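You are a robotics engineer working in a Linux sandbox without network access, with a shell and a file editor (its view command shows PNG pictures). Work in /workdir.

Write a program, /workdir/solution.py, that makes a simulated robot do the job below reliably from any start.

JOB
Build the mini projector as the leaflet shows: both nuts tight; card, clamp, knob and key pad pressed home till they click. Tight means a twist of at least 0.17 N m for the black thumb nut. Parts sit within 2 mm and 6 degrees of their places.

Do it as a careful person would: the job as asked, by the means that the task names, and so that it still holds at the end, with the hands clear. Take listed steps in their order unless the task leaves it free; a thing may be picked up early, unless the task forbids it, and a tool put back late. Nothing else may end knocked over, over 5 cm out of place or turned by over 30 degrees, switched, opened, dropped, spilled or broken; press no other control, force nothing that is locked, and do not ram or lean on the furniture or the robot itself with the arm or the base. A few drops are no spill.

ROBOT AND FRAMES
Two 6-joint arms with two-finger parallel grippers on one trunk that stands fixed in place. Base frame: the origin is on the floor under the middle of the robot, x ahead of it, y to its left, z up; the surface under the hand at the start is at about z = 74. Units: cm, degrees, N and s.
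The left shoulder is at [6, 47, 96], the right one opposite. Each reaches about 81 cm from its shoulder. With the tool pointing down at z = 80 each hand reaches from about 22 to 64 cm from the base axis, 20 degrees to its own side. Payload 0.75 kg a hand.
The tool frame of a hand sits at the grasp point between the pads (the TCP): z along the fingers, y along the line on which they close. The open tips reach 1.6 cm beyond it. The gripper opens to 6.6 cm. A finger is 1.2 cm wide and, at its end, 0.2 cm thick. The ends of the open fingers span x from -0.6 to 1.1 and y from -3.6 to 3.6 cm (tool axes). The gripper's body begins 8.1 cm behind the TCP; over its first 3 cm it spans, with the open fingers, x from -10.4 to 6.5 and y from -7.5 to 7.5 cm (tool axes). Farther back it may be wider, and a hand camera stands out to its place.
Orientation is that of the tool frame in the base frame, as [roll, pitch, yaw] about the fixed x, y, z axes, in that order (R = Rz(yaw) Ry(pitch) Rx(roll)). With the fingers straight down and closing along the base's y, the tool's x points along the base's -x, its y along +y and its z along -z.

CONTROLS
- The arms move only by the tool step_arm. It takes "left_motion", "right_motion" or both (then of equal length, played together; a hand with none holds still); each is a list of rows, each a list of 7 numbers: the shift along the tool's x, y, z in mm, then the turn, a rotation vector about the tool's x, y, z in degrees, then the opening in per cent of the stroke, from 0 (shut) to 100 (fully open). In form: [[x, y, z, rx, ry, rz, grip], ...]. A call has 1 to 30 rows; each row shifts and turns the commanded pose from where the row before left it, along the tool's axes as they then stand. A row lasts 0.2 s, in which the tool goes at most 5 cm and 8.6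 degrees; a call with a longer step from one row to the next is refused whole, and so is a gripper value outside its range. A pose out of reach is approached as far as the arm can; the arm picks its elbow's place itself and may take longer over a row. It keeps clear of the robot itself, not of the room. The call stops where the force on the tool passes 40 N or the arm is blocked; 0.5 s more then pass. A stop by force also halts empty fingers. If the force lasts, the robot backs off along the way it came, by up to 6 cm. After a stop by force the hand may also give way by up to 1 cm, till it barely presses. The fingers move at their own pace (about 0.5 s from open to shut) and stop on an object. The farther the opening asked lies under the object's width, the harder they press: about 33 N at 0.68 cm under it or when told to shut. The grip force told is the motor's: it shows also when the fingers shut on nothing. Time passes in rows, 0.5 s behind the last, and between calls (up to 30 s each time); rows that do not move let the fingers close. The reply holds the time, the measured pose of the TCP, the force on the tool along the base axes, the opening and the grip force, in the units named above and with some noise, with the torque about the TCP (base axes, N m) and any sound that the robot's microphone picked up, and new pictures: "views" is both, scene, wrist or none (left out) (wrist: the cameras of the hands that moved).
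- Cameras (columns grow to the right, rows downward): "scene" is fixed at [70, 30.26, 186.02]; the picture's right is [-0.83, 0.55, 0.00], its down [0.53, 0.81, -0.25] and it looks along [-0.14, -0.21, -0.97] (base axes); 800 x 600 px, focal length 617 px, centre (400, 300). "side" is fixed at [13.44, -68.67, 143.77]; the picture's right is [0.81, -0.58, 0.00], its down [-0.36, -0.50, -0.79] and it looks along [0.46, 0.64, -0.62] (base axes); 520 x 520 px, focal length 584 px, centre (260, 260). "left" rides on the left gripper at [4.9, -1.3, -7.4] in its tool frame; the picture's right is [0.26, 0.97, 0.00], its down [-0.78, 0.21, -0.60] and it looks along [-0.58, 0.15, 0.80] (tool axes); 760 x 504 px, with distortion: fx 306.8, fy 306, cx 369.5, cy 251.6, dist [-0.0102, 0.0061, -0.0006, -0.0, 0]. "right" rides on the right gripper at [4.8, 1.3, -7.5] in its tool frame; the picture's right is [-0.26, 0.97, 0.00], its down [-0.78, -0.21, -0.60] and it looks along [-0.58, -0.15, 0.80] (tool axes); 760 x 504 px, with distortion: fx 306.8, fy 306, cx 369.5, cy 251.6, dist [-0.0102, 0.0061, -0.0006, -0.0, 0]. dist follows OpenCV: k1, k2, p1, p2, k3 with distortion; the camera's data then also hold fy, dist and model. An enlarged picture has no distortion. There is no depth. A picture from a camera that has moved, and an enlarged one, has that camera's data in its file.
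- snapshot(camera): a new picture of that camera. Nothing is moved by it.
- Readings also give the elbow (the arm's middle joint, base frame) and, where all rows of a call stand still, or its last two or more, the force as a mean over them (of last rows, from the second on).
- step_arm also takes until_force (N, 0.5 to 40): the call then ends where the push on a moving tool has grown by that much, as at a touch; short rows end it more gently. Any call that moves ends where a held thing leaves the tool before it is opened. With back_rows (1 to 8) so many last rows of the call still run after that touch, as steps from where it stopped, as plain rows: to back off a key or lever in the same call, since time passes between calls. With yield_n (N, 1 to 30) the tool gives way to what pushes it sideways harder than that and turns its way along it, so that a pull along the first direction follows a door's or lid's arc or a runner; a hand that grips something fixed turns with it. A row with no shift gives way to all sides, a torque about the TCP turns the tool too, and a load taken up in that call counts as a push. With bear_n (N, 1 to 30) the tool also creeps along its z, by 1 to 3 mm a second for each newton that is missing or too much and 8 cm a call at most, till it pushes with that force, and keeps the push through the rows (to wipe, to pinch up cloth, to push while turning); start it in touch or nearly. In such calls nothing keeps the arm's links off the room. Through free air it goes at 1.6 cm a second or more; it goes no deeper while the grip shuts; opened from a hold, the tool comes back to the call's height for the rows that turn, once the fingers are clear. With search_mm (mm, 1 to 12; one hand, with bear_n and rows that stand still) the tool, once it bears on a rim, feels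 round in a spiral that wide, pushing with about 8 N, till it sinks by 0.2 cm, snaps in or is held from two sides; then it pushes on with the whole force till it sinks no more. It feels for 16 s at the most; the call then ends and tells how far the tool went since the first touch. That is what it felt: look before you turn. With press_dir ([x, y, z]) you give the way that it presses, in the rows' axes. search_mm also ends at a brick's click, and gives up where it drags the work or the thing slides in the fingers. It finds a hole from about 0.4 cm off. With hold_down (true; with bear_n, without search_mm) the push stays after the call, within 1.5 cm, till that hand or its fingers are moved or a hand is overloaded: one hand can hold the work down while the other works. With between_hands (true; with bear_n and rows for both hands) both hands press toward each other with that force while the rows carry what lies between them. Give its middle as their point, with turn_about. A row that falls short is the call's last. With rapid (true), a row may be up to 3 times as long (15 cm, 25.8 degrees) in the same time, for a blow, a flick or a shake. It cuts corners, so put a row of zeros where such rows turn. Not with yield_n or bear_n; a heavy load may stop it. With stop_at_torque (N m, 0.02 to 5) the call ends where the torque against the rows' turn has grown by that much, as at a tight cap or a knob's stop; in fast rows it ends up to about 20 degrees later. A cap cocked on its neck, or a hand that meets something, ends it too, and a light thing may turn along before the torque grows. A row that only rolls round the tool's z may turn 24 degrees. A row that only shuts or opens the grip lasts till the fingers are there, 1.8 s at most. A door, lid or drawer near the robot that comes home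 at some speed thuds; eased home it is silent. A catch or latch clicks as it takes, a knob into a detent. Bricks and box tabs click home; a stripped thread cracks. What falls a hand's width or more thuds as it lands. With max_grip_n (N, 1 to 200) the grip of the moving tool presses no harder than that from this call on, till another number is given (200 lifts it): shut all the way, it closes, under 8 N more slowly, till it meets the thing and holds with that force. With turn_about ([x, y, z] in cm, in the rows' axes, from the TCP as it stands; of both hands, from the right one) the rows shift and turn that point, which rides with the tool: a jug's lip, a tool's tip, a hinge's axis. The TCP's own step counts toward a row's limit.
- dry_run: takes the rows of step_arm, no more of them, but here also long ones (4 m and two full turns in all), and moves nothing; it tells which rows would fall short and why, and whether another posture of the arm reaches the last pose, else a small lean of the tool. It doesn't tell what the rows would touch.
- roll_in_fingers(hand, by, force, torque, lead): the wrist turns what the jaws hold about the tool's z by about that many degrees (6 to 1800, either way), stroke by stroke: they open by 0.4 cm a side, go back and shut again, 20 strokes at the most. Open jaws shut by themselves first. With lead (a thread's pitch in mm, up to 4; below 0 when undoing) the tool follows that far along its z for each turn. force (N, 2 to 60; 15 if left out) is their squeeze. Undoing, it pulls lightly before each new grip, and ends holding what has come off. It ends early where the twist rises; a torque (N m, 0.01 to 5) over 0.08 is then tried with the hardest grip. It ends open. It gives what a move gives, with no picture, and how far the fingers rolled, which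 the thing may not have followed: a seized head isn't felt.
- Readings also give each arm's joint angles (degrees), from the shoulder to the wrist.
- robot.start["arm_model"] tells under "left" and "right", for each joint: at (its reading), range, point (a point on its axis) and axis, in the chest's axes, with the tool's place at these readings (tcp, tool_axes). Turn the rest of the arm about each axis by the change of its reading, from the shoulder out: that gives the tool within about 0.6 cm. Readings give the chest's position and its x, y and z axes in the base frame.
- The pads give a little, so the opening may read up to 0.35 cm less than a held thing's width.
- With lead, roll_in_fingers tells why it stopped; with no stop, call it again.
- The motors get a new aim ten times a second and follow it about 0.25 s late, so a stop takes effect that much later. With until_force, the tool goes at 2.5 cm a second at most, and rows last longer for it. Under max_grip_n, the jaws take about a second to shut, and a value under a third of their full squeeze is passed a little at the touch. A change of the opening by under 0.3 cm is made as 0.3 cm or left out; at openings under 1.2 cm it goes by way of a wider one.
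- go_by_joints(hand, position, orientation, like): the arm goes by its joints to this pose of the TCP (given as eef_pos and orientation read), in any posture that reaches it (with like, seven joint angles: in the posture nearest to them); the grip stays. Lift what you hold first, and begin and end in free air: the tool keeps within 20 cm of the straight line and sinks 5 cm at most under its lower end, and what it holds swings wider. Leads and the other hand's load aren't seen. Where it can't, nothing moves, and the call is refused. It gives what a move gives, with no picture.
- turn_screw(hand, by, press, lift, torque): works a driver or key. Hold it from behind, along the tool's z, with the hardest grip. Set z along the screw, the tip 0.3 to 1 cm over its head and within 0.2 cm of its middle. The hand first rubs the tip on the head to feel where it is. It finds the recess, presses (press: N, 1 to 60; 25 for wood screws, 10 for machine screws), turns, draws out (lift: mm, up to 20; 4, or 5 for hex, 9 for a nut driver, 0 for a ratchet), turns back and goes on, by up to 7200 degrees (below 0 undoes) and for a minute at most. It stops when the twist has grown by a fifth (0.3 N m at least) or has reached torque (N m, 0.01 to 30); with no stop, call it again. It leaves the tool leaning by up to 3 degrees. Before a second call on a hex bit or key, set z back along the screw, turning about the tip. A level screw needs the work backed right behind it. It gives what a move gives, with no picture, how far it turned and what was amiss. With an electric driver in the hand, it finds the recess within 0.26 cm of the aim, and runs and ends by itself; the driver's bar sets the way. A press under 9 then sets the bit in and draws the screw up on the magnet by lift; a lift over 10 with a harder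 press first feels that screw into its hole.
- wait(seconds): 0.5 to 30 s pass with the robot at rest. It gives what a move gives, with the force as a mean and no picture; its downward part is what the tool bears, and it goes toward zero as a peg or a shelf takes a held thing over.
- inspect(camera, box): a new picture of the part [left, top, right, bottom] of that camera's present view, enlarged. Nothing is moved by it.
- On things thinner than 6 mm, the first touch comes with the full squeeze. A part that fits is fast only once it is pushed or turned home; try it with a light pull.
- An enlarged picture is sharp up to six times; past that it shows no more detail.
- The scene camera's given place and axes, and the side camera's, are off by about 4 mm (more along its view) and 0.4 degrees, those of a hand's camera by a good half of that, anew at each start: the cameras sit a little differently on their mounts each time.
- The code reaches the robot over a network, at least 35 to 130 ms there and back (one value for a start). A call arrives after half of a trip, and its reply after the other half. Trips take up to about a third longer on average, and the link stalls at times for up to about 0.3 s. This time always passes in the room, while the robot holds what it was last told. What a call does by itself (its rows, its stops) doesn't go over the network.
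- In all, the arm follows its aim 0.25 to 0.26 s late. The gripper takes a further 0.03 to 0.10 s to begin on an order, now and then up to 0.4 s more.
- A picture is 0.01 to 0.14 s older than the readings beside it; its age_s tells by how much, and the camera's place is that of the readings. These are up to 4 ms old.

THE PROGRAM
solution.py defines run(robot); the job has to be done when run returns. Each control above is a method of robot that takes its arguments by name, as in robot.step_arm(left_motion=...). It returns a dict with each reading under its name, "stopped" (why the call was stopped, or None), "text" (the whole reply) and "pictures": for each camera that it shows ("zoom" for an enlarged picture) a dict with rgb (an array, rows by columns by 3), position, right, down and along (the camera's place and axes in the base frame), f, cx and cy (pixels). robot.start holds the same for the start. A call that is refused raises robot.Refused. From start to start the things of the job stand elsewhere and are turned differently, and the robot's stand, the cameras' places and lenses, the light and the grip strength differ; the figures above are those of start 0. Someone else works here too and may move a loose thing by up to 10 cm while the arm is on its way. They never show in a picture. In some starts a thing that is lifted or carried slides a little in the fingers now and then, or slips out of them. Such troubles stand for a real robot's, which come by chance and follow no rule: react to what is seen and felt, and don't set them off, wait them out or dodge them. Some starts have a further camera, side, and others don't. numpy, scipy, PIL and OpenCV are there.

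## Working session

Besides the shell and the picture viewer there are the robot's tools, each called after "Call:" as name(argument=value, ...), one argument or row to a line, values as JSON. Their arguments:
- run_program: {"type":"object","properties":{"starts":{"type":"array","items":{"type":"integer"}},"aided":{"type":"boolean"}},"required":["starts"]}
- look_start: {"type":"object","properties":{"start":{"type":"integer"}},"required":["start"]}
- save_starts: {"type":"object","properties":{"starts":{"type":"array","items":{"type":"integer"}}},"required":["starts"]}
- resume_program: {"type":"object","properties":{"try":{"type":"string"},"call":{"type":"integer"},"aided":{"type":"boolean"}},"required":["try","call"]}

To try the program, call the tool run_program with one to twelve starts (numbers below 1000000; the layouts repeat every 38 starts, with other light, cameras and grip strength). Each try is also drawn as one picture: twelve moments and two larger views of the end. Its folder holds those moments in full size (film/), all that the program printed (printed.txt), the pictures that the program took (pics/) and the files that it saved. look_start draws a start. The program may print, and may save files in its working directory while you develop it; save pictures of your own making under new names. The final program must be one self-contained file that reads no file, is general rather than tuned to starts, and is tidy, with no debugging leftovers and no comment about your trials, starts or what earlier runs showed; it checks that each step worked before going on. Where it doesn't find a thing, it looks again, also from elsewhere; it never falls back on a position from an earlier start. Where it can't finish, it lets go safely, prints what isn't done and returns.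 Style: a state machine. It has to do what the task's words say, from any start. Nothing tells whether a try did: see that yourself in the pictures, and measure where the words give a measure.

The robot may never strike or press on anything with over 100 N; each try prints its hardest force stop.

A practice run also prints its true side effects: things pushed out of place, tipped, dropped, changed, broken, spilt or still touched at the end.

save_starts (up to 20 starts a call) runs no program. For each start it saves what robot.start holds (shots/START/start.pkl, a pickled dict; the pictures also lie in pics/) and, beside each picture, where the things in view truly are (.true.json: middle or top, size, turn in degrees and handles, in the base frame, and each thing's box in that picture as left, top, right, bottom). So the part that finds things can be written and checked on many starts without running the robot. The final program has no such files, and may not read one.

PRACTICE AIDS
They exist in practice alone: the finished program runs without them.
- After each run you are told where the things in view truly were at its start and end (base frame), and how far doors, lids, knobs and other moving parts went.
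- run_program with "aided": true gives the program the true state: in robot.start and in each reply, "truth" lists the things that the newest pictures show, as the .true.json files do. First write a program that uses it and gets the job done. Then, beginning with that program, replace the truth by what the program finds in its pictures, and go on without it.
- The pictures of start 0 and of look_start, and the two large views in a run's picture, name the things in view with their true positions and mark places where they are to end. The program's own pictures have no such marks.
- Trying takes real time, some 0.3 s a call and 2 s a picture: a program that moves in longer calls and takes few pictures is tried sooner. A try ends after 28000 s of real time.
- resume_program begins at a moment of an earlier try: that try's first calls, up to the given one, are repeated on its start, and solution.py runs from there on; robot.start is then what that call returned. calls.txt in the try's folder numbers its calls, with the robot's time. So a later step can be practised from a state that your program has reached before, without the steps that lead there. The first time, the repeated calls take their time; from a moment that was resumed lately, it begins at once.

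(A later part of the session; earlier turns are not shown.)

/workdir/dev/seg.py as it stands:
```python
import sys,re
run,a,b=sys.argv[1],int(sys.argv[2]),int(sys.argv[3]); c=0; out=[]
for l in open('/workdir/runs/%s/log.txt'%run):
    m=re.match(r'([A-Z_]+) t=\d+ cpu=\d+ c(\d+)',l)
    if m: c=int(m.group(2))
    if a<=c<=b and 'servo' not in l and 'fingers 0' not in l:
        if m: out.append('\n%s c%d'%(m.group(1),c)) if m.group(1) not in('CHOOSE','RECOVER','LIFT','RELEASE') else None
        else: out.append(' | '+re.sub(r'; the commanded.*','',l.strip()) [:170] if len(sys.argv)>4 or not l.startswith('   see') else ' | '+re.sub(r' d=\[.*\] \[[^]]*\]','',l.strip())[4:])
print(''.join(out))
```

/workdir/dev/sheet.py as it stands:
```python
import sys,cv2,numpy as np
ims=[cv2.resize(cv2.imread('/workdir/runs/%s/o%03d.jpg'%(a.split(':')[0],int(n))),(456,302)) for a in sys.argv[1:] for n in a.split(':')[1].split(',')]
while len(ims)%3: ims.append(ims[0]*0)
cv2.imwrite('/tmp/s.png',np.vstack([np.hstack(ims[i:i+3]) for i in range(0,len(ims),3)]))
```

Call:
run_program(
  starts=[89,90,91,92,93,94,95,96,97,98,99,100],
  aided=true,
)

```text
start 89: the program ran to its end; ended at 1395 s after 854 calls; force stops 0; side effects: none; picture: runs/042_start89/film.png
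truly, at the start (base frame, cm): projector chassis middle [51.7, -2.3, 77.5], turned -176.0 degrees; finned lamp block middle [39.8, 32.5, 76.2], turned 65.0 degrees; reflector funnel middle [40.2, 9.4, 76.2], turned 26.0 degrees; grooved lens plate middle [62.0, 33.6, 76.8], turned -79.0 degrees; orange heat filter middle [63.5, 25.7, 76.8], turned -79.0 degrees; blue picture panel middle [61.3, 37.5, 76.8], turned -79.0 degrees; grooved lens plate middle [64.3, 21.8, 76.8], turned -79.0 degrees; green framed mirror middle [62.8, 29.6, 76.8], turned -79.0 degrees; cooling fan middle [51.4, 8.3, 76.0], turned -97.0 degrees; green main board middle [66.3, 9.2, 75.0], turned -158.0 degrees; speaker middle [36.1, 41.3, 75.1], turned 13.0 degrees; projector lens middle [68.4, -8.6, 75.8], turned -72.0 degrees; white projector cover middle [61.6, -24.7, 77.4], turned -95.0 degrees; red driver card middle [44.5, 22.7, 75.8], turned -113.0 degrees; yellow lens clamp middle [36.4, -0.8, 74.6], turned 113.0 degrees; black thumb nut middle [50.4, -27.1, 74.6], turned 99.0 degrees
truly, at the end (base frame, cm): projector chassis middle [35.2, 0.5, 77.5], turned -93.0 degrees; finned lamp block middle [38.0, 8.0, 77.0], turned -93.0 degrees; reflector funnel middle [37.8, 5.1, 77.0], turned -92.0 degrees; grooved lens plate middle [37.7, 2.7, 77.0], turned -93.0 degrees; orange heat filter middle [37.7, 1.3, 77.0], turned -93.0 degrees; blue picture panel middle [37.6, -0.1, 77.0], turned -93.0 degrees; grooved lens plate middle [37.6, -1.5, 77.0], turned -93.0 degrees; green framed mirror middle [37.4, -5.5, 77.0], turned -48.0 degrees; cooling fan middle [32.2, 7.2, 76.8], turned 87.0 degrees; green main board middle [31.9, 3.5, 76.3], turned -92.0 degrees; speaker middle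 [31.7, -0.7, 75.9], turned 87.0 degrees; projector lens middle [30.3, -5.1, 77.4], turned -93.0 degrees; white projector cover middle [35.2, 0.5, 79.0], turned -93.0 degrees; red driver card middle [33.0, 3.9, 76.8], turned 87.0 degrees; yellow lens clamp middle [32.9, -5.2, 77.2], turned -92.0 degrees; black thumb nut middle [39.8, -8.1, 80.6], turned -63.0 degrees

start 90: the program ran to its end; ended at 1488 s after 860 calls; force stops 0; side effects: none; picture: runs/042_start90/film.png
truly, at the start (base frame, cm): projector chassis middle [42.5, 1.0, 77.5], turned 96.0 degrees; finned lamp block middle [44.7, 29.9, 76.2], turned -33.0 degrees; reflector funnel middle [42.9, 42.5, 76.2], turned 62.0 degrees; grooved lens plate middle [53.7, 31.4, 76.8], turned -92.0 degrees; orange heat filter middle [53.3, 23.4, 76.8], turned -92.0 degrees; blue picture panel middle [53.8, 35.4, 76.8], turned -92.0 degrees; grooved lens plate middle [53.1, 19.4, 76.8], turned -92.0 degrees; green framed mirror middle [53.5, 27.4, 76.8], turned -92.0 degrees; cooling fan middle [58.2, 1.1, 76.0], turned 168.0 degrees; green main board middle [42.0, 22.7, 75.0], turned 39.0 degrees; speaker middle [24.9, 29.6, 75.1], turned 144.0 degrees; projector lens middle [55.1, -6.6, 75.8], turned -56.0 degrees; white projector cover middle [51.7, -37.0, 77.4], turned 51.0 degrees; red driver card middle [25.7, 20.4, 75.8], turned -76.0 degrees; yellow lens clamp middle [25.7, 6.8, 74.6], turned -23.0 degrees; black thumb nut middle [48.3, -18.6, 74.6], turned 76.0 degrees
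truly, at the end (base frame, cm): projector chassis middle [35.2, -2.1, 77.5], turned -73.0 degrees; finned lamp block middle [35.3, 5.9, 77.0], turned -73.0 degrees; reflector funnel middle [36.2, 3.1, 77.0], turned -73.0 degrees; grooved lens plate middle [36.8, 0.8, 77.0], turned -73.0 degrees; orange heat filter middle [37.2, -0.5, 77.0], turned -73.0 degrees; blue picture panel middle [37.6, -1.8, 77.0], turned 107.0 degrees; grooved lens plate middle [38.1, -3.2, 77.0], turned -73.0 degrees; green framed mirror middle [39.3, -6.9, 77.0], turned -28.0 degrees; cooling fan middle [30.2, 3.2, 76.8], turned -73.0 degrees; green main board middle [31.1, -0.4, 76.3], turned -73.0 degrees; speaker middle [32.3, -4.4, 75.9], turned -73.0 degrees; projector lens middle [32.5, -9.0, 77.4], turned -73.0 degrees; white projector cover middle [35.3, -2.0, 79.0], turned -73.0 degrees; red driver card middle [32.0, 0.3, 76.8], turned -74.0 degrees; yellow lens clamp middle [34.9, -8.3, 77.2], turned 107.0 degrees; black thumb nut middle [42.4, -8.6, 80.6], turned 113.0 degrees

start 91: the program ran to its end; ended at 1086 s after 659 calls; force stops 0; side effects: none; picture: runs/042_start91/film.png
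truly, at the start (base frame, cm): projector chassis middle [45.0, 3.0, 77.5], turned -90.0 degrees; finned lamp block middle [67.1, 29.4, 76.2], turned 155.0 degrees; reflector funnel middle [56.1, 2.9, 76.2], turned 64.0 degrees; grooved lens plate middle [51.5, 35.6, 76.8], turned -94.0 degrees; orange heat filter middle [50.9, 27.6, 76.8], turned -94.0 degrees; blue picture panel middle [51.8, 39.6, 76.8], turned -94.0 degrees; grooved lens plate middle [50.6, 23.6, 76.8], turned -94.0 degrees; green framed mirror middle [51.2, 31.6, 76.8], turned -94.0 degrees; cooling fan middle [29.0, 43.3, 76.0], turned -73.0 degrees; green main board middle [61.0, 39.2, 75.0], turned 130.0 degrees; speaker middle [34.0, 35.8, 75.1], turned 177.0 degrees; projector lens middle [51.1, -11.2, 75.8], turned -106.0 degrees; white projector cover middle [50.8, -31.5, 77.4], turned -175.0 degrees; red driver card middle [33.3, 18.2, 75.8], turned -99.0 degrees; yellow lens clamp middle [32.0, -17.8, 74.6], turned 100.0 degrees; black thumb nut middle [31.8, 8.2, 74.6], turned -111.0 degrees
truly, at the end (base frame, cm): projector chassis middle [32.8, 2.8, 77.5], turned -92.0 degrees; finned lamp block middle [35.4, 10.4, 77.0], turned -91.0 degrees; reflector funnel middle [35.3, 7.5, 77.0], turned -92.0 degrees; grooved lens plate middle [35.2, 5.1, 77.0], turned -92.0 degrees; orange heat filter middle [35.2, 3.7, 77.0], turned -92.0 degrees; blue picture panel middle [35.2, 2.3, 77.0], turned -91.0 degrees; grooved lens plate middle [35.1, 0.9, 77.0], turned -92.0 degrees; green framed mirror middle [35.0, -3.1, 77.0], turned 134.0 degrees; cooling fan middle [29.7, 9.5, 76.8], turned 89.0 degrees; green main board middle [29.4, 5.8, 76.3], turned -91.0 degrees; speaker middle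 [29.3, 1.6, 75.9], turned 88.0 degrees; projector lens middle [28.0, -2.8, 77.4], turned -92.0 degrees; white projector cover middle [32.7, 2.8, 79.0], turned -91.0 degrees; red driver card middle [30.5, 6.2, 76.8], turned 87.0 degrees; yellow lens clamp middle [30.5, -2.9, 77.2], turned -92.0 degrees; black thumb nut middle [28.0, 11.3, 80.6], turned -28.0 degrees

start 92: the program ran to its end; ended at 1212 s after 742 calls; force stops 0; side effects: none; picture: runs/042_start92/film.png
truly, at the start (base frame, cm): projector chassis middle [41.2, -10.3, 77.5], turned 178.0 degrees; finned lamp block middle [54.6, 7.9, 76.2], turned -32.0 degrees; reflector funnel middle [28.1, 33.1, 76.2], turned -2.0 degrees; grooved lens plate middle [45.9, 29.7, 76.8], turned -90.0 degrees; orange heat filter middle [45.9, 21.7, 76.8], turned -90.0 degrees; blue picture panel middle [45.8, 33.7, 76.8], turned -90.0 degrees; grooved lens plate middle [45.9, 17.7, 76.8], turned -90.0 degrees; green framed mirror middle [45.9, 25.7, 76.8], turned -90.0 degrees; cooling fan middle [33.1, 25.8, 76.0], turned -8.0 degrees; green main board middle [62.2, -11.4, 75.0], turned 124.0 degrees; speaker middle [28.3, 0.3, 75.1], turned -158.0 degrees; projector lens middle [46.6, 1.4, 75.8], turned 119.0 degrees; white projector cover middle [58.8, -30.5, 77.4], turned -88.0 degrees; red driver card middle [35.5, 16.7, 75.8], turned -61.0 degrees; yellow lens clamp middle [36.2, 2.9, 74.6], turned 154.0 degrees; black thumb nut middle [49.0, -35.7, 74.6], turned -109.0 degrees
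truly, at the end (base frame, cm): projector chassis middle [35.6, -3.1, 77.5], turned -72.0 degrees; finned lamp block middle [35.5, 4.9, 77.0], turned -72.0 degrees; reflector funnel middle [36.4, 2.1, 77.0], turned -72.0 degrees; grooved lens plate middle [37.1, -0.1, 77.0], turned -72.0 degrees; orange heat filter middle [37.6, -1.4, 77.0], turned -72.0 degrees; blue picture panel middle [38.0, -2.7, 77.0], turned 108.0 degrees; grooved lens plate middle [38.5, -4.1, 77.0], turned -72.0 degrees; green framed mirror middle [39.7, -7.9, 77.0], turned 153.0 degrees; cooling fan middle [30.4, 2.1, 76.8], turned -72.0 degrees; green main board middle [31.4, -1.5, 76.3], turned -71.0 degrees; speaker middle [32.7, -5.5, 75.9], turned 108.0 degrees; projector lens middle [33.0, -10.1, 77.4], turned -72.0 degrees; white projector cover middle [35.7, -3.1, 79.0], turned -72.0 degrees; red driver card middle [32.3, -0.8, 76.8], turned -73.0 degrees; yellow lens clamp middle [35.4, -9.3, 77.2], turned -72.0 degrees; black thumb nut middle [28.2, 3.3, 80.6], turned -170.0 degrees

start 93: the program ran to its end; ended at 1282 s after 745 calls; force stops 0; side effects: none; picture: runs/042_start93/film.png
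truly, at the start (base frame, cm): projector chassis middle [48.6, -6.7, 77.5], turned -177.0 degrees; finned lamp block middle [38.8, 21.6, 76.2], turned 103.0 degrees; reflector funnel middle [33.8, -3.9, 76.2], turned -68.0 degrees; grooved lens plate middle [52.9, 26.3, 76.8], turned -84.0 degrees; orange heat filter middle [53.8, 18.3, 76.8], turned -84.0 degrees; blue picture panel middle [52.5, 30.2, 76.8], turned -84.0 degrees; grooved lens plate middle [54.2, 14.3, 76.8], turned -84.0 degrees; green framed mirror middle [53.3, 22.3, 76.8], turned -84.0 degrees; cooling fan middle [46.3, 38.3, 76.0], turned 138.0 degrees; green main board middle [43.5, 28.1, 75.0], turned 42.0 degrees; speaker middle [63.6, -3.7, 75.1], turned 15.0 degrees; projector lens middle [33.2, -27.1, 75.8], turned -140.0 degrees; white projector cover middle [66.9, -30.3, 77.4], turned -80.0 degrees; red driver card middle [40.2, 7.1, 75.8], turned -68.0 degrees; yellow lens clamp middle [33.4, -11.4, 74.6], turned 22.0 degrees; black thumb nut middle [47.1, -19.3, 74.6], turned -101.0 degrees
truly, at the end (base frame, cm): projector chassis middle [31.9, -7.6, 77.5], turned -72.0 degrees; finned lamp block middle [31.9, 0.4, 77.0], turned -72.0 degrees; reflector funnel middle [32.8, -2.4, 77.0], turned -72.0 degrees; grooved lens plate middle [33.5, -4.6, 77.0], turned 108.0 degrees; orange heat filter middle [33.9, -6.0, 77.0], turned -72.0 degrees; blue picture panel middle [34.3, -7.3, 77.0], turned 108.0 degrees; grooved lens plate middle [34.7, -8.6, 77.0], turned -72.0 degrees; green framed mirror middle [36.0, -12.4, 77.0], turned -27.0 degrees; cooling fan middle [26.8, -2.3, 76.8], turned 108.0 degrees; green main board middle [27.7, -5.9, 76.3], turned -72.0 degrees;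 speaker middle [29.0, -10.0, 75.9], turned -72.0 degrees; projector lens middle [29.3, -14.6, 77.4], turned -72.0 degrees; white projector cover middle [31.9, -7.7, 79.0], turned -72.0 degrees; red driver card middle [28.7, -5.2, 76.8], turned -73.0 degrees; yellow lens clamp middle [31.7, -13.8, 77.2], turned -71.0 degrees; black thumb nut middle [24.6, -1.1, 80.6], turned 170.0 degrees

start 94: the program ran to its end; ended at 1428 s after 914 calls; force stops 0; side effects: none; picture: runs/042_start94/film.png
truly, at the start (base frame, cm): projector chassis middle [51.2, 4.7, 77.5], turned -98.0 degrees; finned lamp block middle [69.4, 20.0, 76.2], turned 1.0 degrees; reflector funnel middle [49.0, 37.6, 76.2], turned -173.0 degrees; grooved lens plate middle [56.6, 38.0, 76.8], turned -90.0 degrees; orange heat filter middle [56.7, 30.0, 76.8], turned -90.0 degrees; blue picture panel middle [56.6, 42.0, 76.8], turned -90.0 degrees; grooved lens plate middle [56.7, 26.0, 76.8], turned -90.0 degrees; green framed mirror middle [56.7, 34.0, 76.8], turned -90.0 degrees; cooling fan middle [34.6, 14.1, 76.0], turned 69.0 degrees; green main board middle [37.7, 20.1, 75.0], turned -10.0 degrees; speaker middle [71.0, 37.6, 75.1], turned -57.0 degrees; projector lens middle [66.4, 8.5, 75.8], turned 135.0 degrees; white projector cover middle [69.5, -30.4, 77.4], turned 52.0 degrees; red driver card middle [46.2, 25.7, 75.8], turned -79.0 degrees; yellow lens clamp middle [37.4, 0.6, 74.6], turned 55.0 degrees; black thumb nut middle [54.0, -39.7, 74.6], turned -103.0 degrees
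truly, at the end (base frame, cm): projector chassis middle [39.6, 6.2, 77.5], turned -124.0 degrees; finned lamp block middle [45.9, 11.3, 77.0], turned -124.0 degrees; reflector funnel middle [44.3, 8.8, 77.0], turned -124.0 degrees; grooved lens plate middle [43.0, 6.9, 77.0], turned -123.0 degrees; orange heat filter middle [42.2, 5.7, 77.0], turned -124.0 degrees; blue picture panel middle [41.4, 4.6, 77.0], turned 56.0 degrees; grooved lens plate middle [40.6, 3.4, 77.0], turned -124.0 degrees; green framed mirror middle [38.4, 0.0, 77.0], turned -79.0 degrees; cooling fan middle [40.6, 13.5, 76.8], turned -124.0 degrees; green main board middle [38.4, 10.6, 76.3], turned -124.0 degrees; speaker middle [36.0, 7.1, 75.9], turned -124.0 degrees; projector lens middle [32.6, 4.0, 77.4], turned -124.0 degrees; white projector cover middle [39.7, 6.2, 79.0], turned -124.0 degrees; red driver card middle [39.5, 10.3, 76.8], turned -125.0 degrees; yellow lens clamp middle [34.7, 2.5, 77.2], turned -124.0 degrees; black thumb nut middle [39.2, -3.5, 80.6], turned -176.0 degrees

start 95: the program ran to its end; ended at 1193 s after 753 calls; force stops 0; side effects: none; picture: runs/042_start95/film.png
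truly, at the start (base frame, cm): projector chassis middle [38.7, 10.9, 77.5], turned -94.0 degrees; finned lamp block middle [53.0, 16.2, 76.2], turned 152.0 degrees; reflector funnel middle [51.0, 53.0, 76.2], turned 4.0 degrees; grooved lens plate middle [48.0, 41.0, 76.8], turned -90.0 degrees; orange heat filter middle [48.0, 33.0, 76.8], turned -90.0 degrees; blue picture panel middle [48.0, 45.0, 76.8], turned -90.0 degrees; grooved lens plate middle [48.0, 29.0, 76.8], turned -90.0 degrees; green framed mirror middle [48.0, 37.0, 76.8], turned -90.0 degrees; cooling fan middle [26.0, 34.6, 76.0], turned -156.0 degrees; green main board middle [34.8, 29.5, 75.0], turned 61.0 degrees; speaker middle [43.9, 52.4, 75.1], turned 117.0 degrees; projector lens middle [53.5, 2.4, 75.8], turned 26.0 degrees; white projector cover middle [49.4, -29.6, 77.4], turned -98.0 degrees; red driver card middle [25.9, 23.9, 75.8], turned -79.0 degrees; yellow lens clamp middle [24.6, 6.0, 74.6], turned 73.0 degrees; black thumb nut middle [50.5, -7.3, 74.6], turned -50.0 degrees
truly, at the end (base frame, cm): projector chassis middle [34.0, 6.6, 77.5], turned -108.0 degrees; finned lamp block middle [38.7, 13.2, 77.0], turned -107.0 degrees; reflector funnel middle [37.8, 10.4, 77.0], turned -108.0 degrees; grooved lens plate middle [37.1, 8.2, 77.0], turned -108.0 degrees; orange heat filter middle [36.6, 6.8, 77.0], turned -108.0 degrees; blue picture panel middle [36.2, 5.5, 77.0], turned 72.0 degrees; grooved lens plate middle [35.8, 4.2, 77.0], turned 72.0 degrees; green framed mirror middle [34.6, 0.3, 77.0], turned 117.0 degrees; cooling fan middle [32.9, 13.9, 76.8], turned 73.0 degrees; green main board middle [31.6, 10.4, 76.3], turned -107.0 degrees; speaker middle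 [30.3, 6.4, 75.9], turned 73.0 degrees; projector lens middle [27.9, 2.5, 77.4], turned -108.0 degrees; white projector cover middle [34.0, 6.6, 79.0], turned -107.0 degrees; red driver card middle [32.8, 10.5, 76.8], turned 72.0 degrees; yellow lens clamp middle [30.3, 1.7, 77.2], turned -108.0 degrees; black thumb nut middle [36.3, -2.8, 80.6], turned 143.0 degrees

start 96: the program ran to its end; ended at 1117 s after 695 calls; force stops 0; side effects: none; picture: runs/042_start96/film.png
truly, at the start (base frame, cm): projector chassis middle [38.3, 8.6, 77.5], turned -88.0 degrees; finned lamp block middle [28.5, 36.5, 76.2], turned -149.0 degrees; reflector funnel middle [56.5, 38.8, 76.2], turned -161.0 degrees; grooved lens plate middle [48.6, 44.1, 76.8], turned -92.0 degrees; orange heat filter middle [48.4, 36.1, 76.8], turned -92.0 degrees; blue picture panel middle [48.7, 48.1, 76.8], turned -92.0 degrees; grooved lens plate middle [48.3, 32.1, 76.8], turned -92.0 degrees; green framed mirror middle [48.5, 40.1, 76.8], turned -92.0 degrees; cooling fan middle [32.0, 46.2, 76.0], turned 178.0 degrees; green main board middle [55.5, 12.0, 75.0], turned -117.0 degrees; speaker middle [40.2, 23.2, 75.1], turned -4.0 degrees; projector lens middle [31.7, -26.6, 75.8], turned -33.0 degrees; white projector cover middle [49.1, -24.4, 77.4], turned 177.0 degrees; red driver card middle [25.9, 18.4, 75.8], turned -62.0 degrees; yellow lens clamp middle [51.7, 3.5, 74.6], turned 99.0 degrees; black thumb nut middle [26.1, -12.9, 74.6], turned 13.0 degrees
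truly, at the end (base frame, cm): projector chassis middle [32.3, 4.9, 77.5], turned -146.0 degrees; finned lamp block middle [40.0, 7.2, 77.0], turned -146.0 degrees; reflector funnel middle [37.6, 5.5, 77.0], turned -146.0 degrees; grooved lens plate middle [35.6, 4.2, 77.0], turned -146.0 degrees; orange heat filter middle [34.5, 3.4, 77.0], turned -146.0 degrees; blue picture panel middle [33.3, 2.6, 77.0], turned -146.0 degrees; grooved lens plate middle [32.1, 1.9, 77.0], turned -146.0 degrees; green framed mirror middle [28.8, -0.4, 77.0], turned -101.0 degrees; cooling fan middle [35.9, 11.3, 76.8], turned 35.0 degrees; green main board middle [32.7, 9.4, 76.3], turned -146.0 degrees; speaker middle [29.3, 7.0, 75.9], turned -146.0 degrees; projector lens middle [24.8, 5.5, 77.4], turned -145.0 degrees; white projector cover middle [32.2, 4.9, 79.0], turned -146.0 degrees; red driver card middle [33.7, 8.7, 76.8], turned 34.0 degrees; yellow lens clamp middle [26.3, 3.3, 77.2], turned -146.0 degrees; black thumb nut middle [28.2, -3.9, 80.6], turned 104.0 degrees

start 97: the program ran to its end; ended at 1146 s after 584 calls; force stops 0; side effects: none; picture: runs/042_start97/film.png
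truly, at the start (base frame, cm): projector chassis middle [29.5, 13.7, 77.5], turned -4.0 degrees; finned lamp block middle [37.7, 53.8, 76.2], turned -1.0 degrees; reflector funnel middle [49.2, 41.4, 76.2], turned -142.0 degrees; grooved lens plate middle [36.2, 40.5, 76.8], turned -90.0 degrees; orange heat filter middle [36.2, 32.5, 76.8], turned -90.0 degrees; blue picture panel middle [36.2, 44.5, 76.8], turned -90.0 degrees; grooved lens plate middle [36.3, 28.5, 76.8], turned -90.0 degrees; green framed mirror middle [36.2, 36.5, 76.8], turned -90.0 degrees; cooling fan middle [28.2, 46.4, 76.0], turned 102.0 degrees; green main board middle [47.7, 18.3, 75.0], turned 8.0 degrees; speaker middle [55.8, 46.6, 75.1], turned -88.0 degrees; projector lens middle [30.1, -10.5, 76.5], turned -90.0 degrees; white projector cover middle [47.8, -14.1, 77.4], turned -86.0 degrees; red driver card middle [25.9, 27.1, 75.8], turned -87.0 degrees; yellow lens clamp middle [20.7, -13.4, 74.6], turned 103.0 degrees; black thumb nut middle [50.6, -35.1, 74.6], turned 154.0 degrees
truly, at the end (base frame, cm): projector chassis middle [34.0, 6.3, 77.5], turned -104.0 degrees; finned lamp block middle [38.2, 13.1, 77.0], turned -104.0 degrees; reflector funnel middle [37.5, 10.3, 77.0], turned -104.0 degrees; grooved lens plate middle [36.9, 8.0, 77.0], turned -104.0 degrees; orange heat filter middle [36.5, 6.6, 77.0], turned -104.0 degrees; blue picture panel middle [36.2, 5.3, 77.0], turned -104.0 degrees; grooved lens plate middle [35.9, 3.9, 77.0], turned -104.0 degrees; green framed mirror middle [34.9, 0.1, 77.0], turned -59.0 degrees; cooling fan middle [32.4, 13.5, 76.8], turned -105.0 degrees; green main board middle [31.3, 9.9, 76.3], turned -104.0 degrees;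 speaker middle [30.3, 5.9, 75.9], turned -104.0 degrees; projector lens middle [28.0, 1.8, 77.4], turned -106.0 degrees; white projector cover middle [47.8, -14.1, 77.4], turned -86.0 degrees; red driver card middle [32.5, 10.1, 76.8], turned 75.0 degrees; yellow lens clamp middle [31.0, 1.6, 77.6], turned 130.0 degrees; black thumb nut middle [50.6, -35.1, 74.6], turned 154.0 degrees

start 98: the program ran to its end; ended at 1177 s after 707 calls; force stops 0; side effects: none; picture: runs/042_start98/film.png
truly, at the start (base frame, cm): projector chassis middle [36.8, -0.9, 77.5], turned -102.0 degrees; finned lamp block middle [27.3, 34.0, 76.2], turned -180.0 degrees; reflector funnel middle [37.2, 35.8, 76.2], turned -133.0 degrees; grooved lens plate middle [50.7, 34.6, 76.8], turned -88.0 degrees; orange heat filter middle [51.0, 26.6, 76.8], turned -88.0 degrees; blue picture panel middle [50.6, 38.6, 76.8], turned -88.0 degrees; grooved lens plate middle [51.1, 22.6, 76.8], turned -88.0 degrees; green framed mirror middle [50.8, 30.6, 76.8], turned -88.0 degrees; cooling fan middle [57.9, -5.1, 76.0], turned 179.0 degrees; green main board middle [50.8, 5.2, 75.0], turned -73.0 degrees; speaker middle [59.5, 26.0, 75.1], turned -104.0 degrees; projector lens middle [52.1, -9.5, 75.8], turned -14.0 degrees; white projector cover middle [50.7, -31.5, 77.4], turned -69.0 degrees; red driver card middle [23.3, 8.6, 75.8], turned -81.0 degrees; yellow lens clamp middle [33.8, -28.5, 74.6], turned 173.0 degrees; black thumb nut middle [23.8, -22.0, 74.6], turned 37.0 degrees
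truly, at the end (base frame, cm): projector chassis middle [32.6, -2.1, 77.5], turned -69.0 degrees; finned lamp block middle [32.1, 6.0, 77.0], turned -69.0 degrees; reflector funnel middle [33.2, 3.2, 77.0], turned -69.0 degrees; grooved lens plate middle [34.0, 1.0, 77.0], turned -69.0 degrees; orange heat filter middle [34.5, -0.3, 77.0], turned 111.0 degrees; blue picture panel middle [35.0, -1.6, 77.0], turned 111.0 degrees; grooved lens plate middle [35.5, -2.9, 77.0], turned 111.0 degrees; green framed mirror middle [37.0, -6.7, 77.0], turned 156.0 degrees; cooling fan middle [27.2, 2.9, 76.8], turned -69.0 degrees; green main board middle [28.3, -0.6, 76.3], turned -69.0 degrees; speaker middle [29.9, -4.6, 75.9], turned -69.0 degrees; projector lens middle [30.4, -9.2, 77.4], turned -69.0 degrees; white projector cover middle [32.6, -2.1, 79.0], turned -69.0 degrees; red driver card middle [29.2, 0.2, 76.8], turned 109.0 degrees; yellow lens clamp middle [32.7, -8.2, 77.2], turned -69.0 degrees; black thumb nut middle [40.3, -8.1, 80.6], turned -39.0 degrees

start 99: the program ran to its end; ended at 1218 s after 728 calls; force stops 0; side effects: none; picture: runs/042_start99/film.png
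truly, at the start (base frame, cm): projector chassis middle [27.5, 6.3, 77.5], turned -63.0 degrees; finned lamp block middle [50.7, 21.9, 76.2], turned -33.0 degrees; reflector funnel middle [31.6, 51.8, 76.2], turned 28.0 degrees; grooved lens plate middle [39.5, 39.1, 76.8], turned -88.0 degrees; orange heat filter middle [39.8, 31.1, 76.8], turned -88.0 degrees; blue picture panel middle [39.4, 43.1, 76.8], turned -88.0 degrees; grooved lens plate middle [39.9, 27.1, 76.8], turned -88.0 degrees; green framed mirror middle [39.7, 35.1, 76.8], turned -88.0 degrees; cooling fan middle [56.0, 33.6, 76.0], turned 141.0 degrees; green main board middle [44.3, 5.0, 75.0], turned -97.0 degrees; speaker middle [47.0, 48.1, 75.1], turned 4.0 degrees; projector lens middle [23.0, -25.8, 75.8], turned -167.0 degrees; white projector cover middle [44.5, -27.7, 77.4], turned 176.0 degrees; red driver card middle [22.9, 31.4, 75.8], turned -113.0 degrees; yellow lens clamp middle [20.3, -12.7, 74.6], turned -29.0 degrees; black thumb nut middle [30.8, -23.0, 74.6], turned -40.0 degrees
truly, at the end (base frame, cm): projector chassis middle [30.7, 6.2, 77.5], turned -105.0 degrees; finned lamp block middle [35.0, 13.0, 77.0], turned -105.0 degrees; reflector funnel middle [34.3, 10.1, 77.0], turned -105.0 degrees; grooved lens plate middle [33.7, 7.9, 77.0], turned -105.0 degrees; orange heat filter middle [33.3, 6.5, 77.0], turned -105.0 degrees; blue picture panel middle [32.9, 5.2, 77.0], turned -105.0 degrees; grooved lens plate middle [32.6, 3.8, 77.0], turned -106.0 degrees; green framed mirror middle [31.5, 0.0, 77.0], turned -60.0 degrees; cooling fan middle [29.2, 13.4, 76.8], turned -105.0 degrees; green main board middle [28.1, 9.9, 76.3], turned -105.0 degrees;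 speaker middle [27.0, 5.9, 75.9], turned -105.0 degrees; projector lens middle [24.7, 1.9, 77.4], turned -106.0 degrees; white projector cover middle [30.7, 6.2, 79.0], turned -105.0 degrees; red driver card middle [29.3, 10.0, 76.8], turned -106.0 degrees; yellow lens clamp middle [27.2, 1.2, 77.2], turned 75.0 degrees; black thumb nut middle [33.4, -3.1, 80.6], turned -27.0 degrees

start 100: the program ran to its end; ended at 1323 s after 830 calls; force stops 0; side effects: none; picture: runs/042_start100/film.png
truly, at the start (base frame, cm): projector chassis middle [58.3, 4.6, 77.5], turned -172.0 degrees; finned lamp block middle [34.5, 37.6, 76.2], turned -48.0 degrees; reflector funnel middle [43.3, 46.7, 76.2], turned 144.0 degrees; grooved lens plate middle [62.5, 36.1, 76.8], turned -105.0 degrees; orange heat filter middle [60.5, 28.3, 76.8], turned -105.0 degrees; blue picture panel middle [63.6, 39.9, 76.8], turned -105.0 degrees; grooved lens plate middle [59.5, 24.5, 76.8], turned -105.0 degrees; green framed mirror middle [61.5, 32.2, 76.8], turned -105.0 degrees; cooling fan middle [33.5, 7.4, 76.0], turned -115.0 degrees; green main board middle [49.4, 34.5, 75.0], turned -164.0 degrees; speaker middle [50.3, 53.9, 75.1], turned -106.0 degrees; projector lens middle [36.1, -10.5, 75.8], turned 138.0 degrees; white projector cover middle [59.8, -15.7, 77.4], turned -93.0 degrees; red driver card middle [36.1, 28.9, 75.8], turned -88.0 degrees; yellow lens clamp middle [37.9, 1.3, 74.6], turned -65.0 degrees; black thumb nut middle [35.6, -25.6, 74.6], turned -68.0 degrees
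truly, at the end (base frame, cm): projector chassis middle [37.5, 5.5, 77.5], turned -94.0 degrees; finned lamp block middle [40.5, 12.9, 77.0], turned -94.0 degrees; reflector funnel middle [40.3, 10.0, 77.0], turned -94.0 degrees; grooved lens plate middle [40.1, 7.7, 77.0], turned -94.0 degrees; orange heat filter middle [40.0, 6.3, 77.0], turned 86.0 degrees; blue picture panel middle [39.9, 4.8, 77.0], turned -94.0 degrees; grooved lens plate middle [39.8, 3.4, 77.0], turned -94.0 degrees; green framed mirror middle [39.5, -0.5, 77.0], turned 131.0 degrees; cooling fan middle [34.8, 12.3, 76.8], turned -94.0 degrees; green main board middle [34.3, 8.6, 76.3], turned -94.0 degrees; speaker middle [34.0, 4.4, 75.9], turned 86.0 degrees; projector lens middle [32.5, 0.0, 77.4], turned -95.0 degrees; white projector cover middle [37.6, 5.5, 79.0], turned -94.0 degrees; red driver card middle [35.4, 8.9, 76.8], turned 85.0 degrees; yellow lens clamp middle [35.0, -0.2, 77.2], turned 87.0 degrees; black thumb nut middle [33.2, 14.2, 80.6], turned 95.0 degrees
```

```bash
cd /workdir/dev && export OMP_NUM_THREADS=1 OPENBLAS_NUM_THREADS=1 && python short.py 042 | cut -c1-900
```

```text
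89 t1387 cpu106 snaps 4 nuts ['2187/0.34', '2491/0.29'] | the projector is built | ROCK1:fan; ROCK2:fan; ROCK1:lens; ROCK1:cover*2; c694 carry: nut does not show in fingers; c697 carry: nut does not show in fingers; push:keypad
90 t1480 cpu149 snaps 4 nuts ['2180/0.28', '2241/0.31'] | the projector is built | ROCK1:board; ROCK2:board; c217 lift: left arm held thing left tool; c290 lift: left arm held thing left tool; c387 lift: left arm held thing left tool; ROCK1:lens; c708 screw: nut is not tight yet
91 t1076 cpu84 snaps 4 nuts ['2177/0.30', '2180/0.25'] | the projector is built | 
92 t1203 cpu89 snaps 4 nuts ['2173/0.27', '2172/0.26'] | the projector is built | ROCK1:lens*3; push:knob
93 t1274 cpu104 snaps 4 nuts ['2186/0.33', '2170/0.30'] | the projector is built | c70 approach: funnel has been moved; ROCK1:lens; c442 verify: lens does not sit in its place; ROCK1:nut
94 t1419 cpu120 snaps 4 nuts ['2522/0.27', '2225/0.30'] | the projector is built | ROCK1:card; ROCK1:lens; c339 insert: lens has turned in fingers; c366 grasp: clamp has moved; c371 approach: clamp is not where it was; c466 carry: a pose is out of reach
95 t1182 cpu96 snaps 4 nuts ['2236/0.29', '2170/0.28'] | the projector is built | push:clamp; ROCK1:nut*2
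96 t1107 cpu91 snaps 4 nuts ['2173/0.31', '2172/0.28'] | the projector is built | push:keypad
97 t1146 cpu236 snaps 1 nuts [] | dev stop | c348 grasp: fingers did not close on lens; ROCK1:clamp; ROCK2:clamp; ROCK1:clamp; ROCK2:clamp; ROCK1:clamp; ROCK2:clamp; ROCK1:clamp; ROCK2:clamp; ROCK1:clamp; ROCK2:clamp; c427 insert: clamp does not enter its seat; ROCK1:clamp; ROCK2:clamp*2; ROCK1:clamp*3; ROCK2:clamp; ROCK1:clamp; ROCK2:clamp; ROCK1:clamp*2; c472 insert: right arm held thing left tool; c518 choose: no way to take clamp; c524 choose: no way to take clamp; c530 choose: no way to take clamp; c536 choose: no way to take clamp; c542 choose: no way to take clamp; c548 choose: no way to take clamp; c554 choose: no way to take clamp; c560 choose: no way to take clamp; c566 choose: no way to take clamp; c572 choose: no way to take clamp; c578 choose: no way to take clamp; c584 choose: no way to take clamp
98 t1169 cpu90 snaps 4 nuts ['2198/0.24', '2517/0.29'] | the projector is built | push:knob
99 t1209 cpu143 snaps 4 nuts ['2178/0.28', '2173/0.27'] | the projector is built | c63 approach: cover has been moved; ROCK1:blue
100 t1314 cpu99 snaps 4 nuts ['2185/0.29', '2184/0.28'] | the projector is built | c99 carry: a pose is out of reach; ROCK1:fan; ROCK2:fan; ROCK1:fan; ROCK2:fan; ROCK1:fan; ROCK2:fan; ROCK1:fan; ROCK2:fan; c355 insert: fan does not enter its seat; push:knob
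```

```bash
cd /workdir/dev && export OMP_NUM_THREADS=1 OPENBLAS_NUM_THREADS=1 && python seg.py 042_start97 335 520 v | cut -c1-170 | head -190
```

```text
VERIFY c341 | TRUTH c342 green framed mirror [36.0 36.6 76.8] -> [34.9 0.2 77.0] tilt 0 yaw -59.0 | see #133 chassis 0.65 d=[-0.7 0.6 0.0] [-0.2 -0.1 -0.2] err [-6 1 1] |
APPROACH c344 | see #135 cradle 0.72 d=[0.6 2.1 -0.3] [0.3 0.1 0.0] | see #136 lens 0.11 d=[-0.1 -0.2 -0.5] [0.2 -0.2 0.3] err [1 1 -1] | see #137 lens 0.49 d=[-5.9 -0.2 
GRASP c348 | see #138 cradle 0.59 d=[0.2 0.3 -0.4] [0.4 0.0 -0.0] | see #139 lens 0.52 d=[0.1 0.1 0.2] [1.1 0.0 -0.1] err [-5 1 -1] | grip 3.78 of 3.00 f=33.1 | grasp: th
APPROACH c356 | see #140 cradle 0.60 d=[0.9 -0.2 -0.0] [0.3 -0.2 -1.2] | see #141 lens 0.43 d=[-0.3 0.3 -1.4] [-2.5 0.3 -1.2] err [-5 3 -3]
GRASP c360 | see #142 cradle 0.56 d=[0.3 0.2 -0.1] [0.3 0.5 -0.7] | see #143 lens 0.45 d=[-0.2 0.3 -0.3] [1.7 -1.4 -0.9] err [-5 3 -2] | grip 3.42 of 3.52 f=32.6
CARRY c366 | see #144 lens 0.45 d=[0.0 -0.3 -0.2] [0.8 -1.2 -1.6] err [-5 2 -1] | see #145 chassis 0.55 d=[-0.2 0.4 0.2] [0.1 0.2 -0.0] err [-5 2 1]
INSERT c368 | see #146 lens 0.46 d=[-0.2 0.1 -0.6] [0.1 0.1 -0.1] err [-6 2 -1] | see #147 chassis 0.58 d=[-0.4 0.3 0.0] [0.2 0.2 0.1] err [-6 2 1] | DOWN h 0.38 of 0.80 
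VERIFY c378 | TRUTH c379 projector lens [30.1 -10.6 76.5] -> [28.1 1.9 77.4] tilt 0 yaw -104.0 | see #149 chassis 0.57 d=[0.5 -0.1 0.2] [0.1 0.2 0.0] err [-5 2 1] | VERIF
APPROACH c379 | see #151 clamp 0.34 d=[1.7 1.2 -1.6] [-0.1 1.1 0.1] err [-4 1 -2]
GRASP c382 | see #152 clamp 0.35 d=[-1.1 0.2 -1.0] [-0.1 0.4 -0.1] err [-6 0 -1] | grip 0.47 of 0.60 f=32.4
CARRY c388 | see #153 clamp 0.45 d=[0.0 1.3 0.4] [2.1 0.3 0.2] err [-3 3 -2]
SET_DOWN c391 | plan clamp right w4.8 lean38->(44,-32)52 + right w4.8 lean90->(30,1)0
APPROACH c396 | TRUTH c398 yellow lens clamp [20.7 -13.4 74.6] -> [40.3 -36.2 74.6] tilt 90 yaw 0.0 | see #154 clamp 0.40 d=[0.6 -0.7 -1.6] [0.1 -0.4 -0.2] err [-2 1 -2] 
GRASP c400 | see #156 clamp 0.40 d=[-0.5 0.1 -1.4] [-0.1 -0.5 0.0] err [-2 1 -1] | grip 4.64 of 4.80 f=32.5
CARRY c406 | see #157 clamp 0.39 d=[-1.6 3.3 -0.6] [2.4 0.6 -3.5] err [-4 3 -2]
SET_DOWN c409 | plan clamp right w4.8 lean0->(30,1)0
APPROACH c414 | TRUTH c417 yellow lens clamp [40.3 -36.2 74.6] -> [44.6 -32.3 76.4] tilt 90 yaw -146.0 | see #158 clamp 0.28 d=[1.3 -1.7 -3.7] [0.2 0.1 3.2] err [-3 1 -4]
GRASP c418 | see #159 clamp 0.33 d=[-0.5 -0.2 -0.5] [-0.0 -0.2 -0.3] err [-3 2 -1] | grip 4.64 of 4.80 f=33.1
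CARRY c424 | see #160 clamp 0.36 d=[0.4 0.3 0.1] [-0.3 0.0 0.0] err [-4 1 2] | see #161 chassis 0.53 d=[0.2 0.1 0.4] [0.1 0.3 -0.1] err [-5 1 1]
INSERT c427 | see #162 clamp 0.35 d=[0.0 0.1 0.3] [0.0 0.2 0.1] err [-4 2 2] | see #163 chassis 0.50 d=[0.1 0.3 0.0] [-0.1 0.2 -0.0] err [-5 2 1] | DOWN h 3.77 of 0.90 xy
CARRY c467 | see #174 clamp 0.39 d=[2.7 -0.7 -4.6] [0.6 -6.4 0.9] err [-3 -3 -4] | plan clamp right w4.8 lean33->(30,1)33
CARRY c470 | see #175 clamp 0.38 d=[-0.9 -0.2 2.2] [0.1 2.8 0.1] err [-9 3 -0] | see #176 chassis 0.54 d=[-0.3 -0.1 0.0] [0.0 0.1 0.0] err [-5 1 1]
INSERT c472 | see #177 clamp 0.41 d=[0.3 0.2 0.7] [0.4 -0.4 0.1] err [-9 3 -0] | see #178 chassis 0.60 d=[-0.1 0.0 -0.1] [0.2 -0.0 0.0] err [-5 2 1] | DOWN h 1.47 of 0.90
SURVEY c507 | TRUTH c511 yellow lens clamp [44.6 -32.3 76.4] -> [31.0 1.6 77.6] tilt 108 yaw 130.0 | see #185 chassis 0.52 d=[-0.5 -0.7 1.1] [-0.0 -0.2 0.1] err [-6 0 2] 
EXAMINE c513 | see #187 chassis 0.53 d=[-0.2 0.1 -0.0] [-0.1 -0.0 -0.2] err [-6 1 1] | RIVALS #188 clamp r3:0.57 r3:0.40 r0:0.36 [30.5 1.7 77.6] | tilt 109 true 108 [31.0
EXAMINE c520 | see #191 chassis 0.60 d=[-0.0 0.2 -0.2] [-0.1 -0.0 -0.1] err [-6 1 0] | RIVALS #192 clamp r3:0.57 r3:0.39 r0:0.35 r3:0.26 [30.5 1.7 77.5] | tilt 109 true 1
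```

```bash
cd /workdir/dev && export OMP_NUM_THREADS=1 OPENBLAS_NUM_THREADS=1 && awk '/^INSERT.*c427/,/^SURVEY/' ../runs/042_start97/log.txt | grep -v servo | cut -c1-150 | head -70; python sheet.py 042_start97:157,158,160,162,163,165,175,177,188; grep -n "def clamp" -A12 ../src/30_parts.py; grep -n '"clamp"' ../src/30_parts.py
```

```text
INSERT t=671 cpu=66 c427
   see #162 clamp 0.35 d=[0.0 0.1 0.3] [0.0 0.2 0.1] err [-4 2 2]
   see #163 chassis 0.50 d=[0.1 0.3 0.0] [-0.1 0.2 -0.0] err [-5 2 1]
   DOWN h 3.77 of 0.90 xy[-14.9 -3.3] F[-1 -10 29] RIM
   ROCK0 h 3.77 -> 3.84 xy[-10.8 2.4] F[4 -1 7] 
   ROCK1 h 3.84 -> 3.83 xy[-10.0 2.5] F[4 2 12] 
   ROCK2 h 3.83 -> 3.79 xy[-8.4 3.2] F[3 1 15] 
   see #164 clamp 0.20 d=[-1.2 0.2 -1.0] [0.7 -0.3 -0.4] err [-4 1 -2]
   see #165 clamp 0.34 d=[-8.8 -0.8 7.7] [0.7 33.0 5.9] err [-11 0 7]
   see #166 chassis 0.50 d=[-0.2 0.1 0.0] [0.1 -0.1 0.1] err [-5 1 1]
   TEXT c441 right hand out of reach, approached as far as the arm can: row 3 (row 3: the arm would meet the robot's body; short by 0.3 cm and 0.0 deg
   DOWN h 3.63 of 0.90 xy[-12.6 3.4] F[-4 -16 27] RIM
   ROCK0 h 3.63 -> 3.71 xy[-10.0 6.6] F[4 -0 8] 
   ROCK1 h 3.71 -> 3.71 xy[-9.2 7.4] F[2 -2 9] 
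   ROCK2 h 3.71 -> 3.65 xy[-7.7 8.3] F[2 -2 13] 
   see #167 clamp 0.33 d=[-1.3 -2.2 4.6] [-2.4 0.6 -2.4] err [-3 -3 2]
   ROCK1 h 4.14 -> 4.16 xy[-7.3 8.4] F[0 -5 10] 
   ROCK2 h 4.16 -> 4.17 xy[-7.1 8.3] F[1 -4 10] 
   see #168 clamp 0.46 d=[0.1 0.0 0.2] [0.2 -0.3 -0.0] err [-3 -3 2]
   see #169 chassis 0.52 d=[-0.6 1.0 0.3] [0.1 0.1 -0.1] err [-6 2 1]
   DOWN h 4.09 of 0.90 xy[-12.9 1.5] F[-3 -13 25] RIM
   ROCK0 h 4.09 -> 4.23 xy[-6.3 7.9] F[1 -1 4] 
   ROCK1 h 4.23 -> 4.15 xy[-5.2 8.7] F[2 -1 4] 
   ROCK2 h 4.15 -> 4.11 xy[-3.9 10.7] F[3 -1 8] 
   see #170 clamp 0.41 d=[-0.2 -0.1 0.6] [-0.3 0.0 -0.6] err [-3 -4 3]
   see #171 clamp 0.45 d=[-0.2 0.3 -0.1] [0.6 0.3 -0.4] err [-3 -3 1]
   see #172 chassis 0.60 d=[-0.2 0.5 0.0] [-0.1 0.0 -0.2] err [-5 2 1]
   DOWN h 4.18 of 0.90 xy[-8.8 -2.3] F[-5 -12 25] RIM
   ROCK0 h 4.18 -> 4.26 xy[-2.0 6.9] F[2 -0 4] 
   ROCK1 h 4.26 -> 4.18 xy[-1.9 8.5] F[2 0 5] 
   ROCK2 h 4.18 -> 4.14 xy[-1.0 10.9] F[1 -0 7] 
   see #173 clamp 0.28 d=[-0.5 -0.0 0.5] [0.1 1.1 -0.1] err [-3 -4 2]
insert: the clamp does not enter its seat
RECOVER t=748 cpu=69 c465
CHOOSE t=752 cpu=69 c467
   plan clamp right w4.8 lean31->(36,-32)32 + right w4.8 lean2->(30,1)0
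CARRY t=752 cpu=70 c467
   see #174 clamp 0.39 d=[2.7 -0.7 -4.6] [0.6 -6.4 0.9] err [-3 -3 -4]
CHOOSE t=757 cpu=70 c470
   plan clamp right w4.8 lean33->(30,1)33
CARRY t=757 cpu=70 c470
   see #175 clamp 0.38 d=[-0.9 -0.2 2.2] [0.1 2.8 0.1] err [-9 3 -0]
   see #176 chassis 0.54 d=[-0.3 -0.1 0.0] [0.0 0.1 0.0] err [-5 1 1]
INSERT t=762 cpu=70 c472
   see #177 clamp 0.41 d=[0.3 0.2 0.7] [0.4 -0.4 0.1] err [-9 3 -0]
   see #178 chassis 0.60 d=[-0.1 0.0 -0.1] [0.2 -0.0 0.0] err [-5 2 1]
   DOWN h 1.47 of 0.90 xy[-2.0 2.2] F[-1 -3 0] RIM
   ROCK0 h 1.47 -> 1.62 xy[-1.9 2.8] F[2 3 0] 
   ROCK1 h 1.62 -> 1.53 xy[-2.2 3.5] F[-0 -1 1] 
   ROCK2 h 1.53 -> 1.01 xy[0.9 3.8] F[3 6 5] 
   ROCK2 h 1.01 -> 1.00 xy[1.7 3.1] F[2 4 8] 
   see #179 clamp 0.24 d=[-1.8 0.2 -0.2] [-1.1 1.0 -0.6] err [-11 4 -2]
   see #180 clamp 0.36 d=[-1.0 -1.6 -1.8] [-6.3 -1.5 -0.2] err [-11 3 -3]
   see #181 chassis 0.50 d=[-1.2 -1.6 -0.2] [0.0 0.0 0.3] err [-5 1 1]
   DOWN h 1.25 of 0.90 xy[0.9 0.2] F[-2 -3 0] RIM
   ROCK0 h 1.25 -> 1.20 xy[1.8 3.0] F[-3 -3 -0] 
   ROCK1 h 1.20 -> 0.85 xy[1.4 3.4] F[-1 1 2] 
   ROCK1 h 0.85 -> 0.65 xy[1.1 2.4] F[0 2 2] 
   ROCK1 h 0.65 -> 0.58 xy[1.2 2.0] F[-2 -0 2] 
   ROCK2 h 0.58 -> 0.22 xy[5.1 0.6] F[0 3 6] 
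   see #182 clamp 0.34 d=[-0.1 -2.0 11.8] [-1.0 1.2 -3.0] err [-15 3 3]
   ROCK1 h 1.39 -> 1.44 xy[5.4 0.8] F[-2 0 1] 
   ROCK2 h 1.44 -> 1.36 xy[6.2 1.3] F[-1 1 3] 
   see #183 clamp 0.33 d=[-0.5 -0.2 0.6] [-0.3 0.9 -0.4] err [-14 2 3]
   see #184 chassis 0.60 d=[0.0 -0.2 -0.1] [0.2 -0.0 0.0] err [-5 1 1]
   DOWN h 1.47 of 0.90 xy[3.6 -4.2] F[-3 -2 3] RIM
   ROCK0 h 1.47 -> 1.46 xy[4.4 -1.0] F[-1 1 2] 
   ROCK1 h 1.46 -> 1.22 xy[7.3 -0.1] F[-1 1 1] 
   ROCK1 h 1.22 -> 1.15 xy[7.4 -0.9] F[-3 1 3] 
   TEXT c504 stopped in row 15 (right hand): the held thing left the tool; the commanded pose is now the measured one
110:def clamp():
111-    return [box(2.4, 0.6, (4.2, 4.8), YELLOW)] + [box(x, 0.6, (0, 4.2), YELLOW) for x in ((1.8, 2.4), (-2.4, -1.8))]
112-
113-
114-def cover():
115-    black = (50, 50, 52)
116-    solids = [box(9.5, 6.2, (0, LID), WHITE), box(3.52, 0.64, (6.1, 6.9), black)]
117-    solids += [box(x, 0.64, (LID, 6.1), black) for x in ((2.64, 3.52), (-3.52, -2.64))]
118-    solids += pocket(shift(-3.0, 3.9), 1.94, 0.945, 0.245, (LID, LID + 0.5), LEAD, black)
119-    solids += [disc(0.33, (LID, LID + 0.005), DARK, x, y, 14) for x, y in POSTS]
120-    return solids + [lathe([(0.3, LID), (0.3, LID + 0.8), (0.2, LID + 0.9)], STEEL, 5.8, -3.4, 14)]
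121-
122-
286:    "clamp": Kind(clamp(), HALF_TURN, [(0, (0, 0, 3.9), 4.8, 0), (1, (0, 0, 4.35), 1.2, 0.4), (2, (0, 0, 4.5), 0.6, 0.8),
317:    step("clamp", 5.8, -2.1, FLOOR, 0.9, "click"),
```

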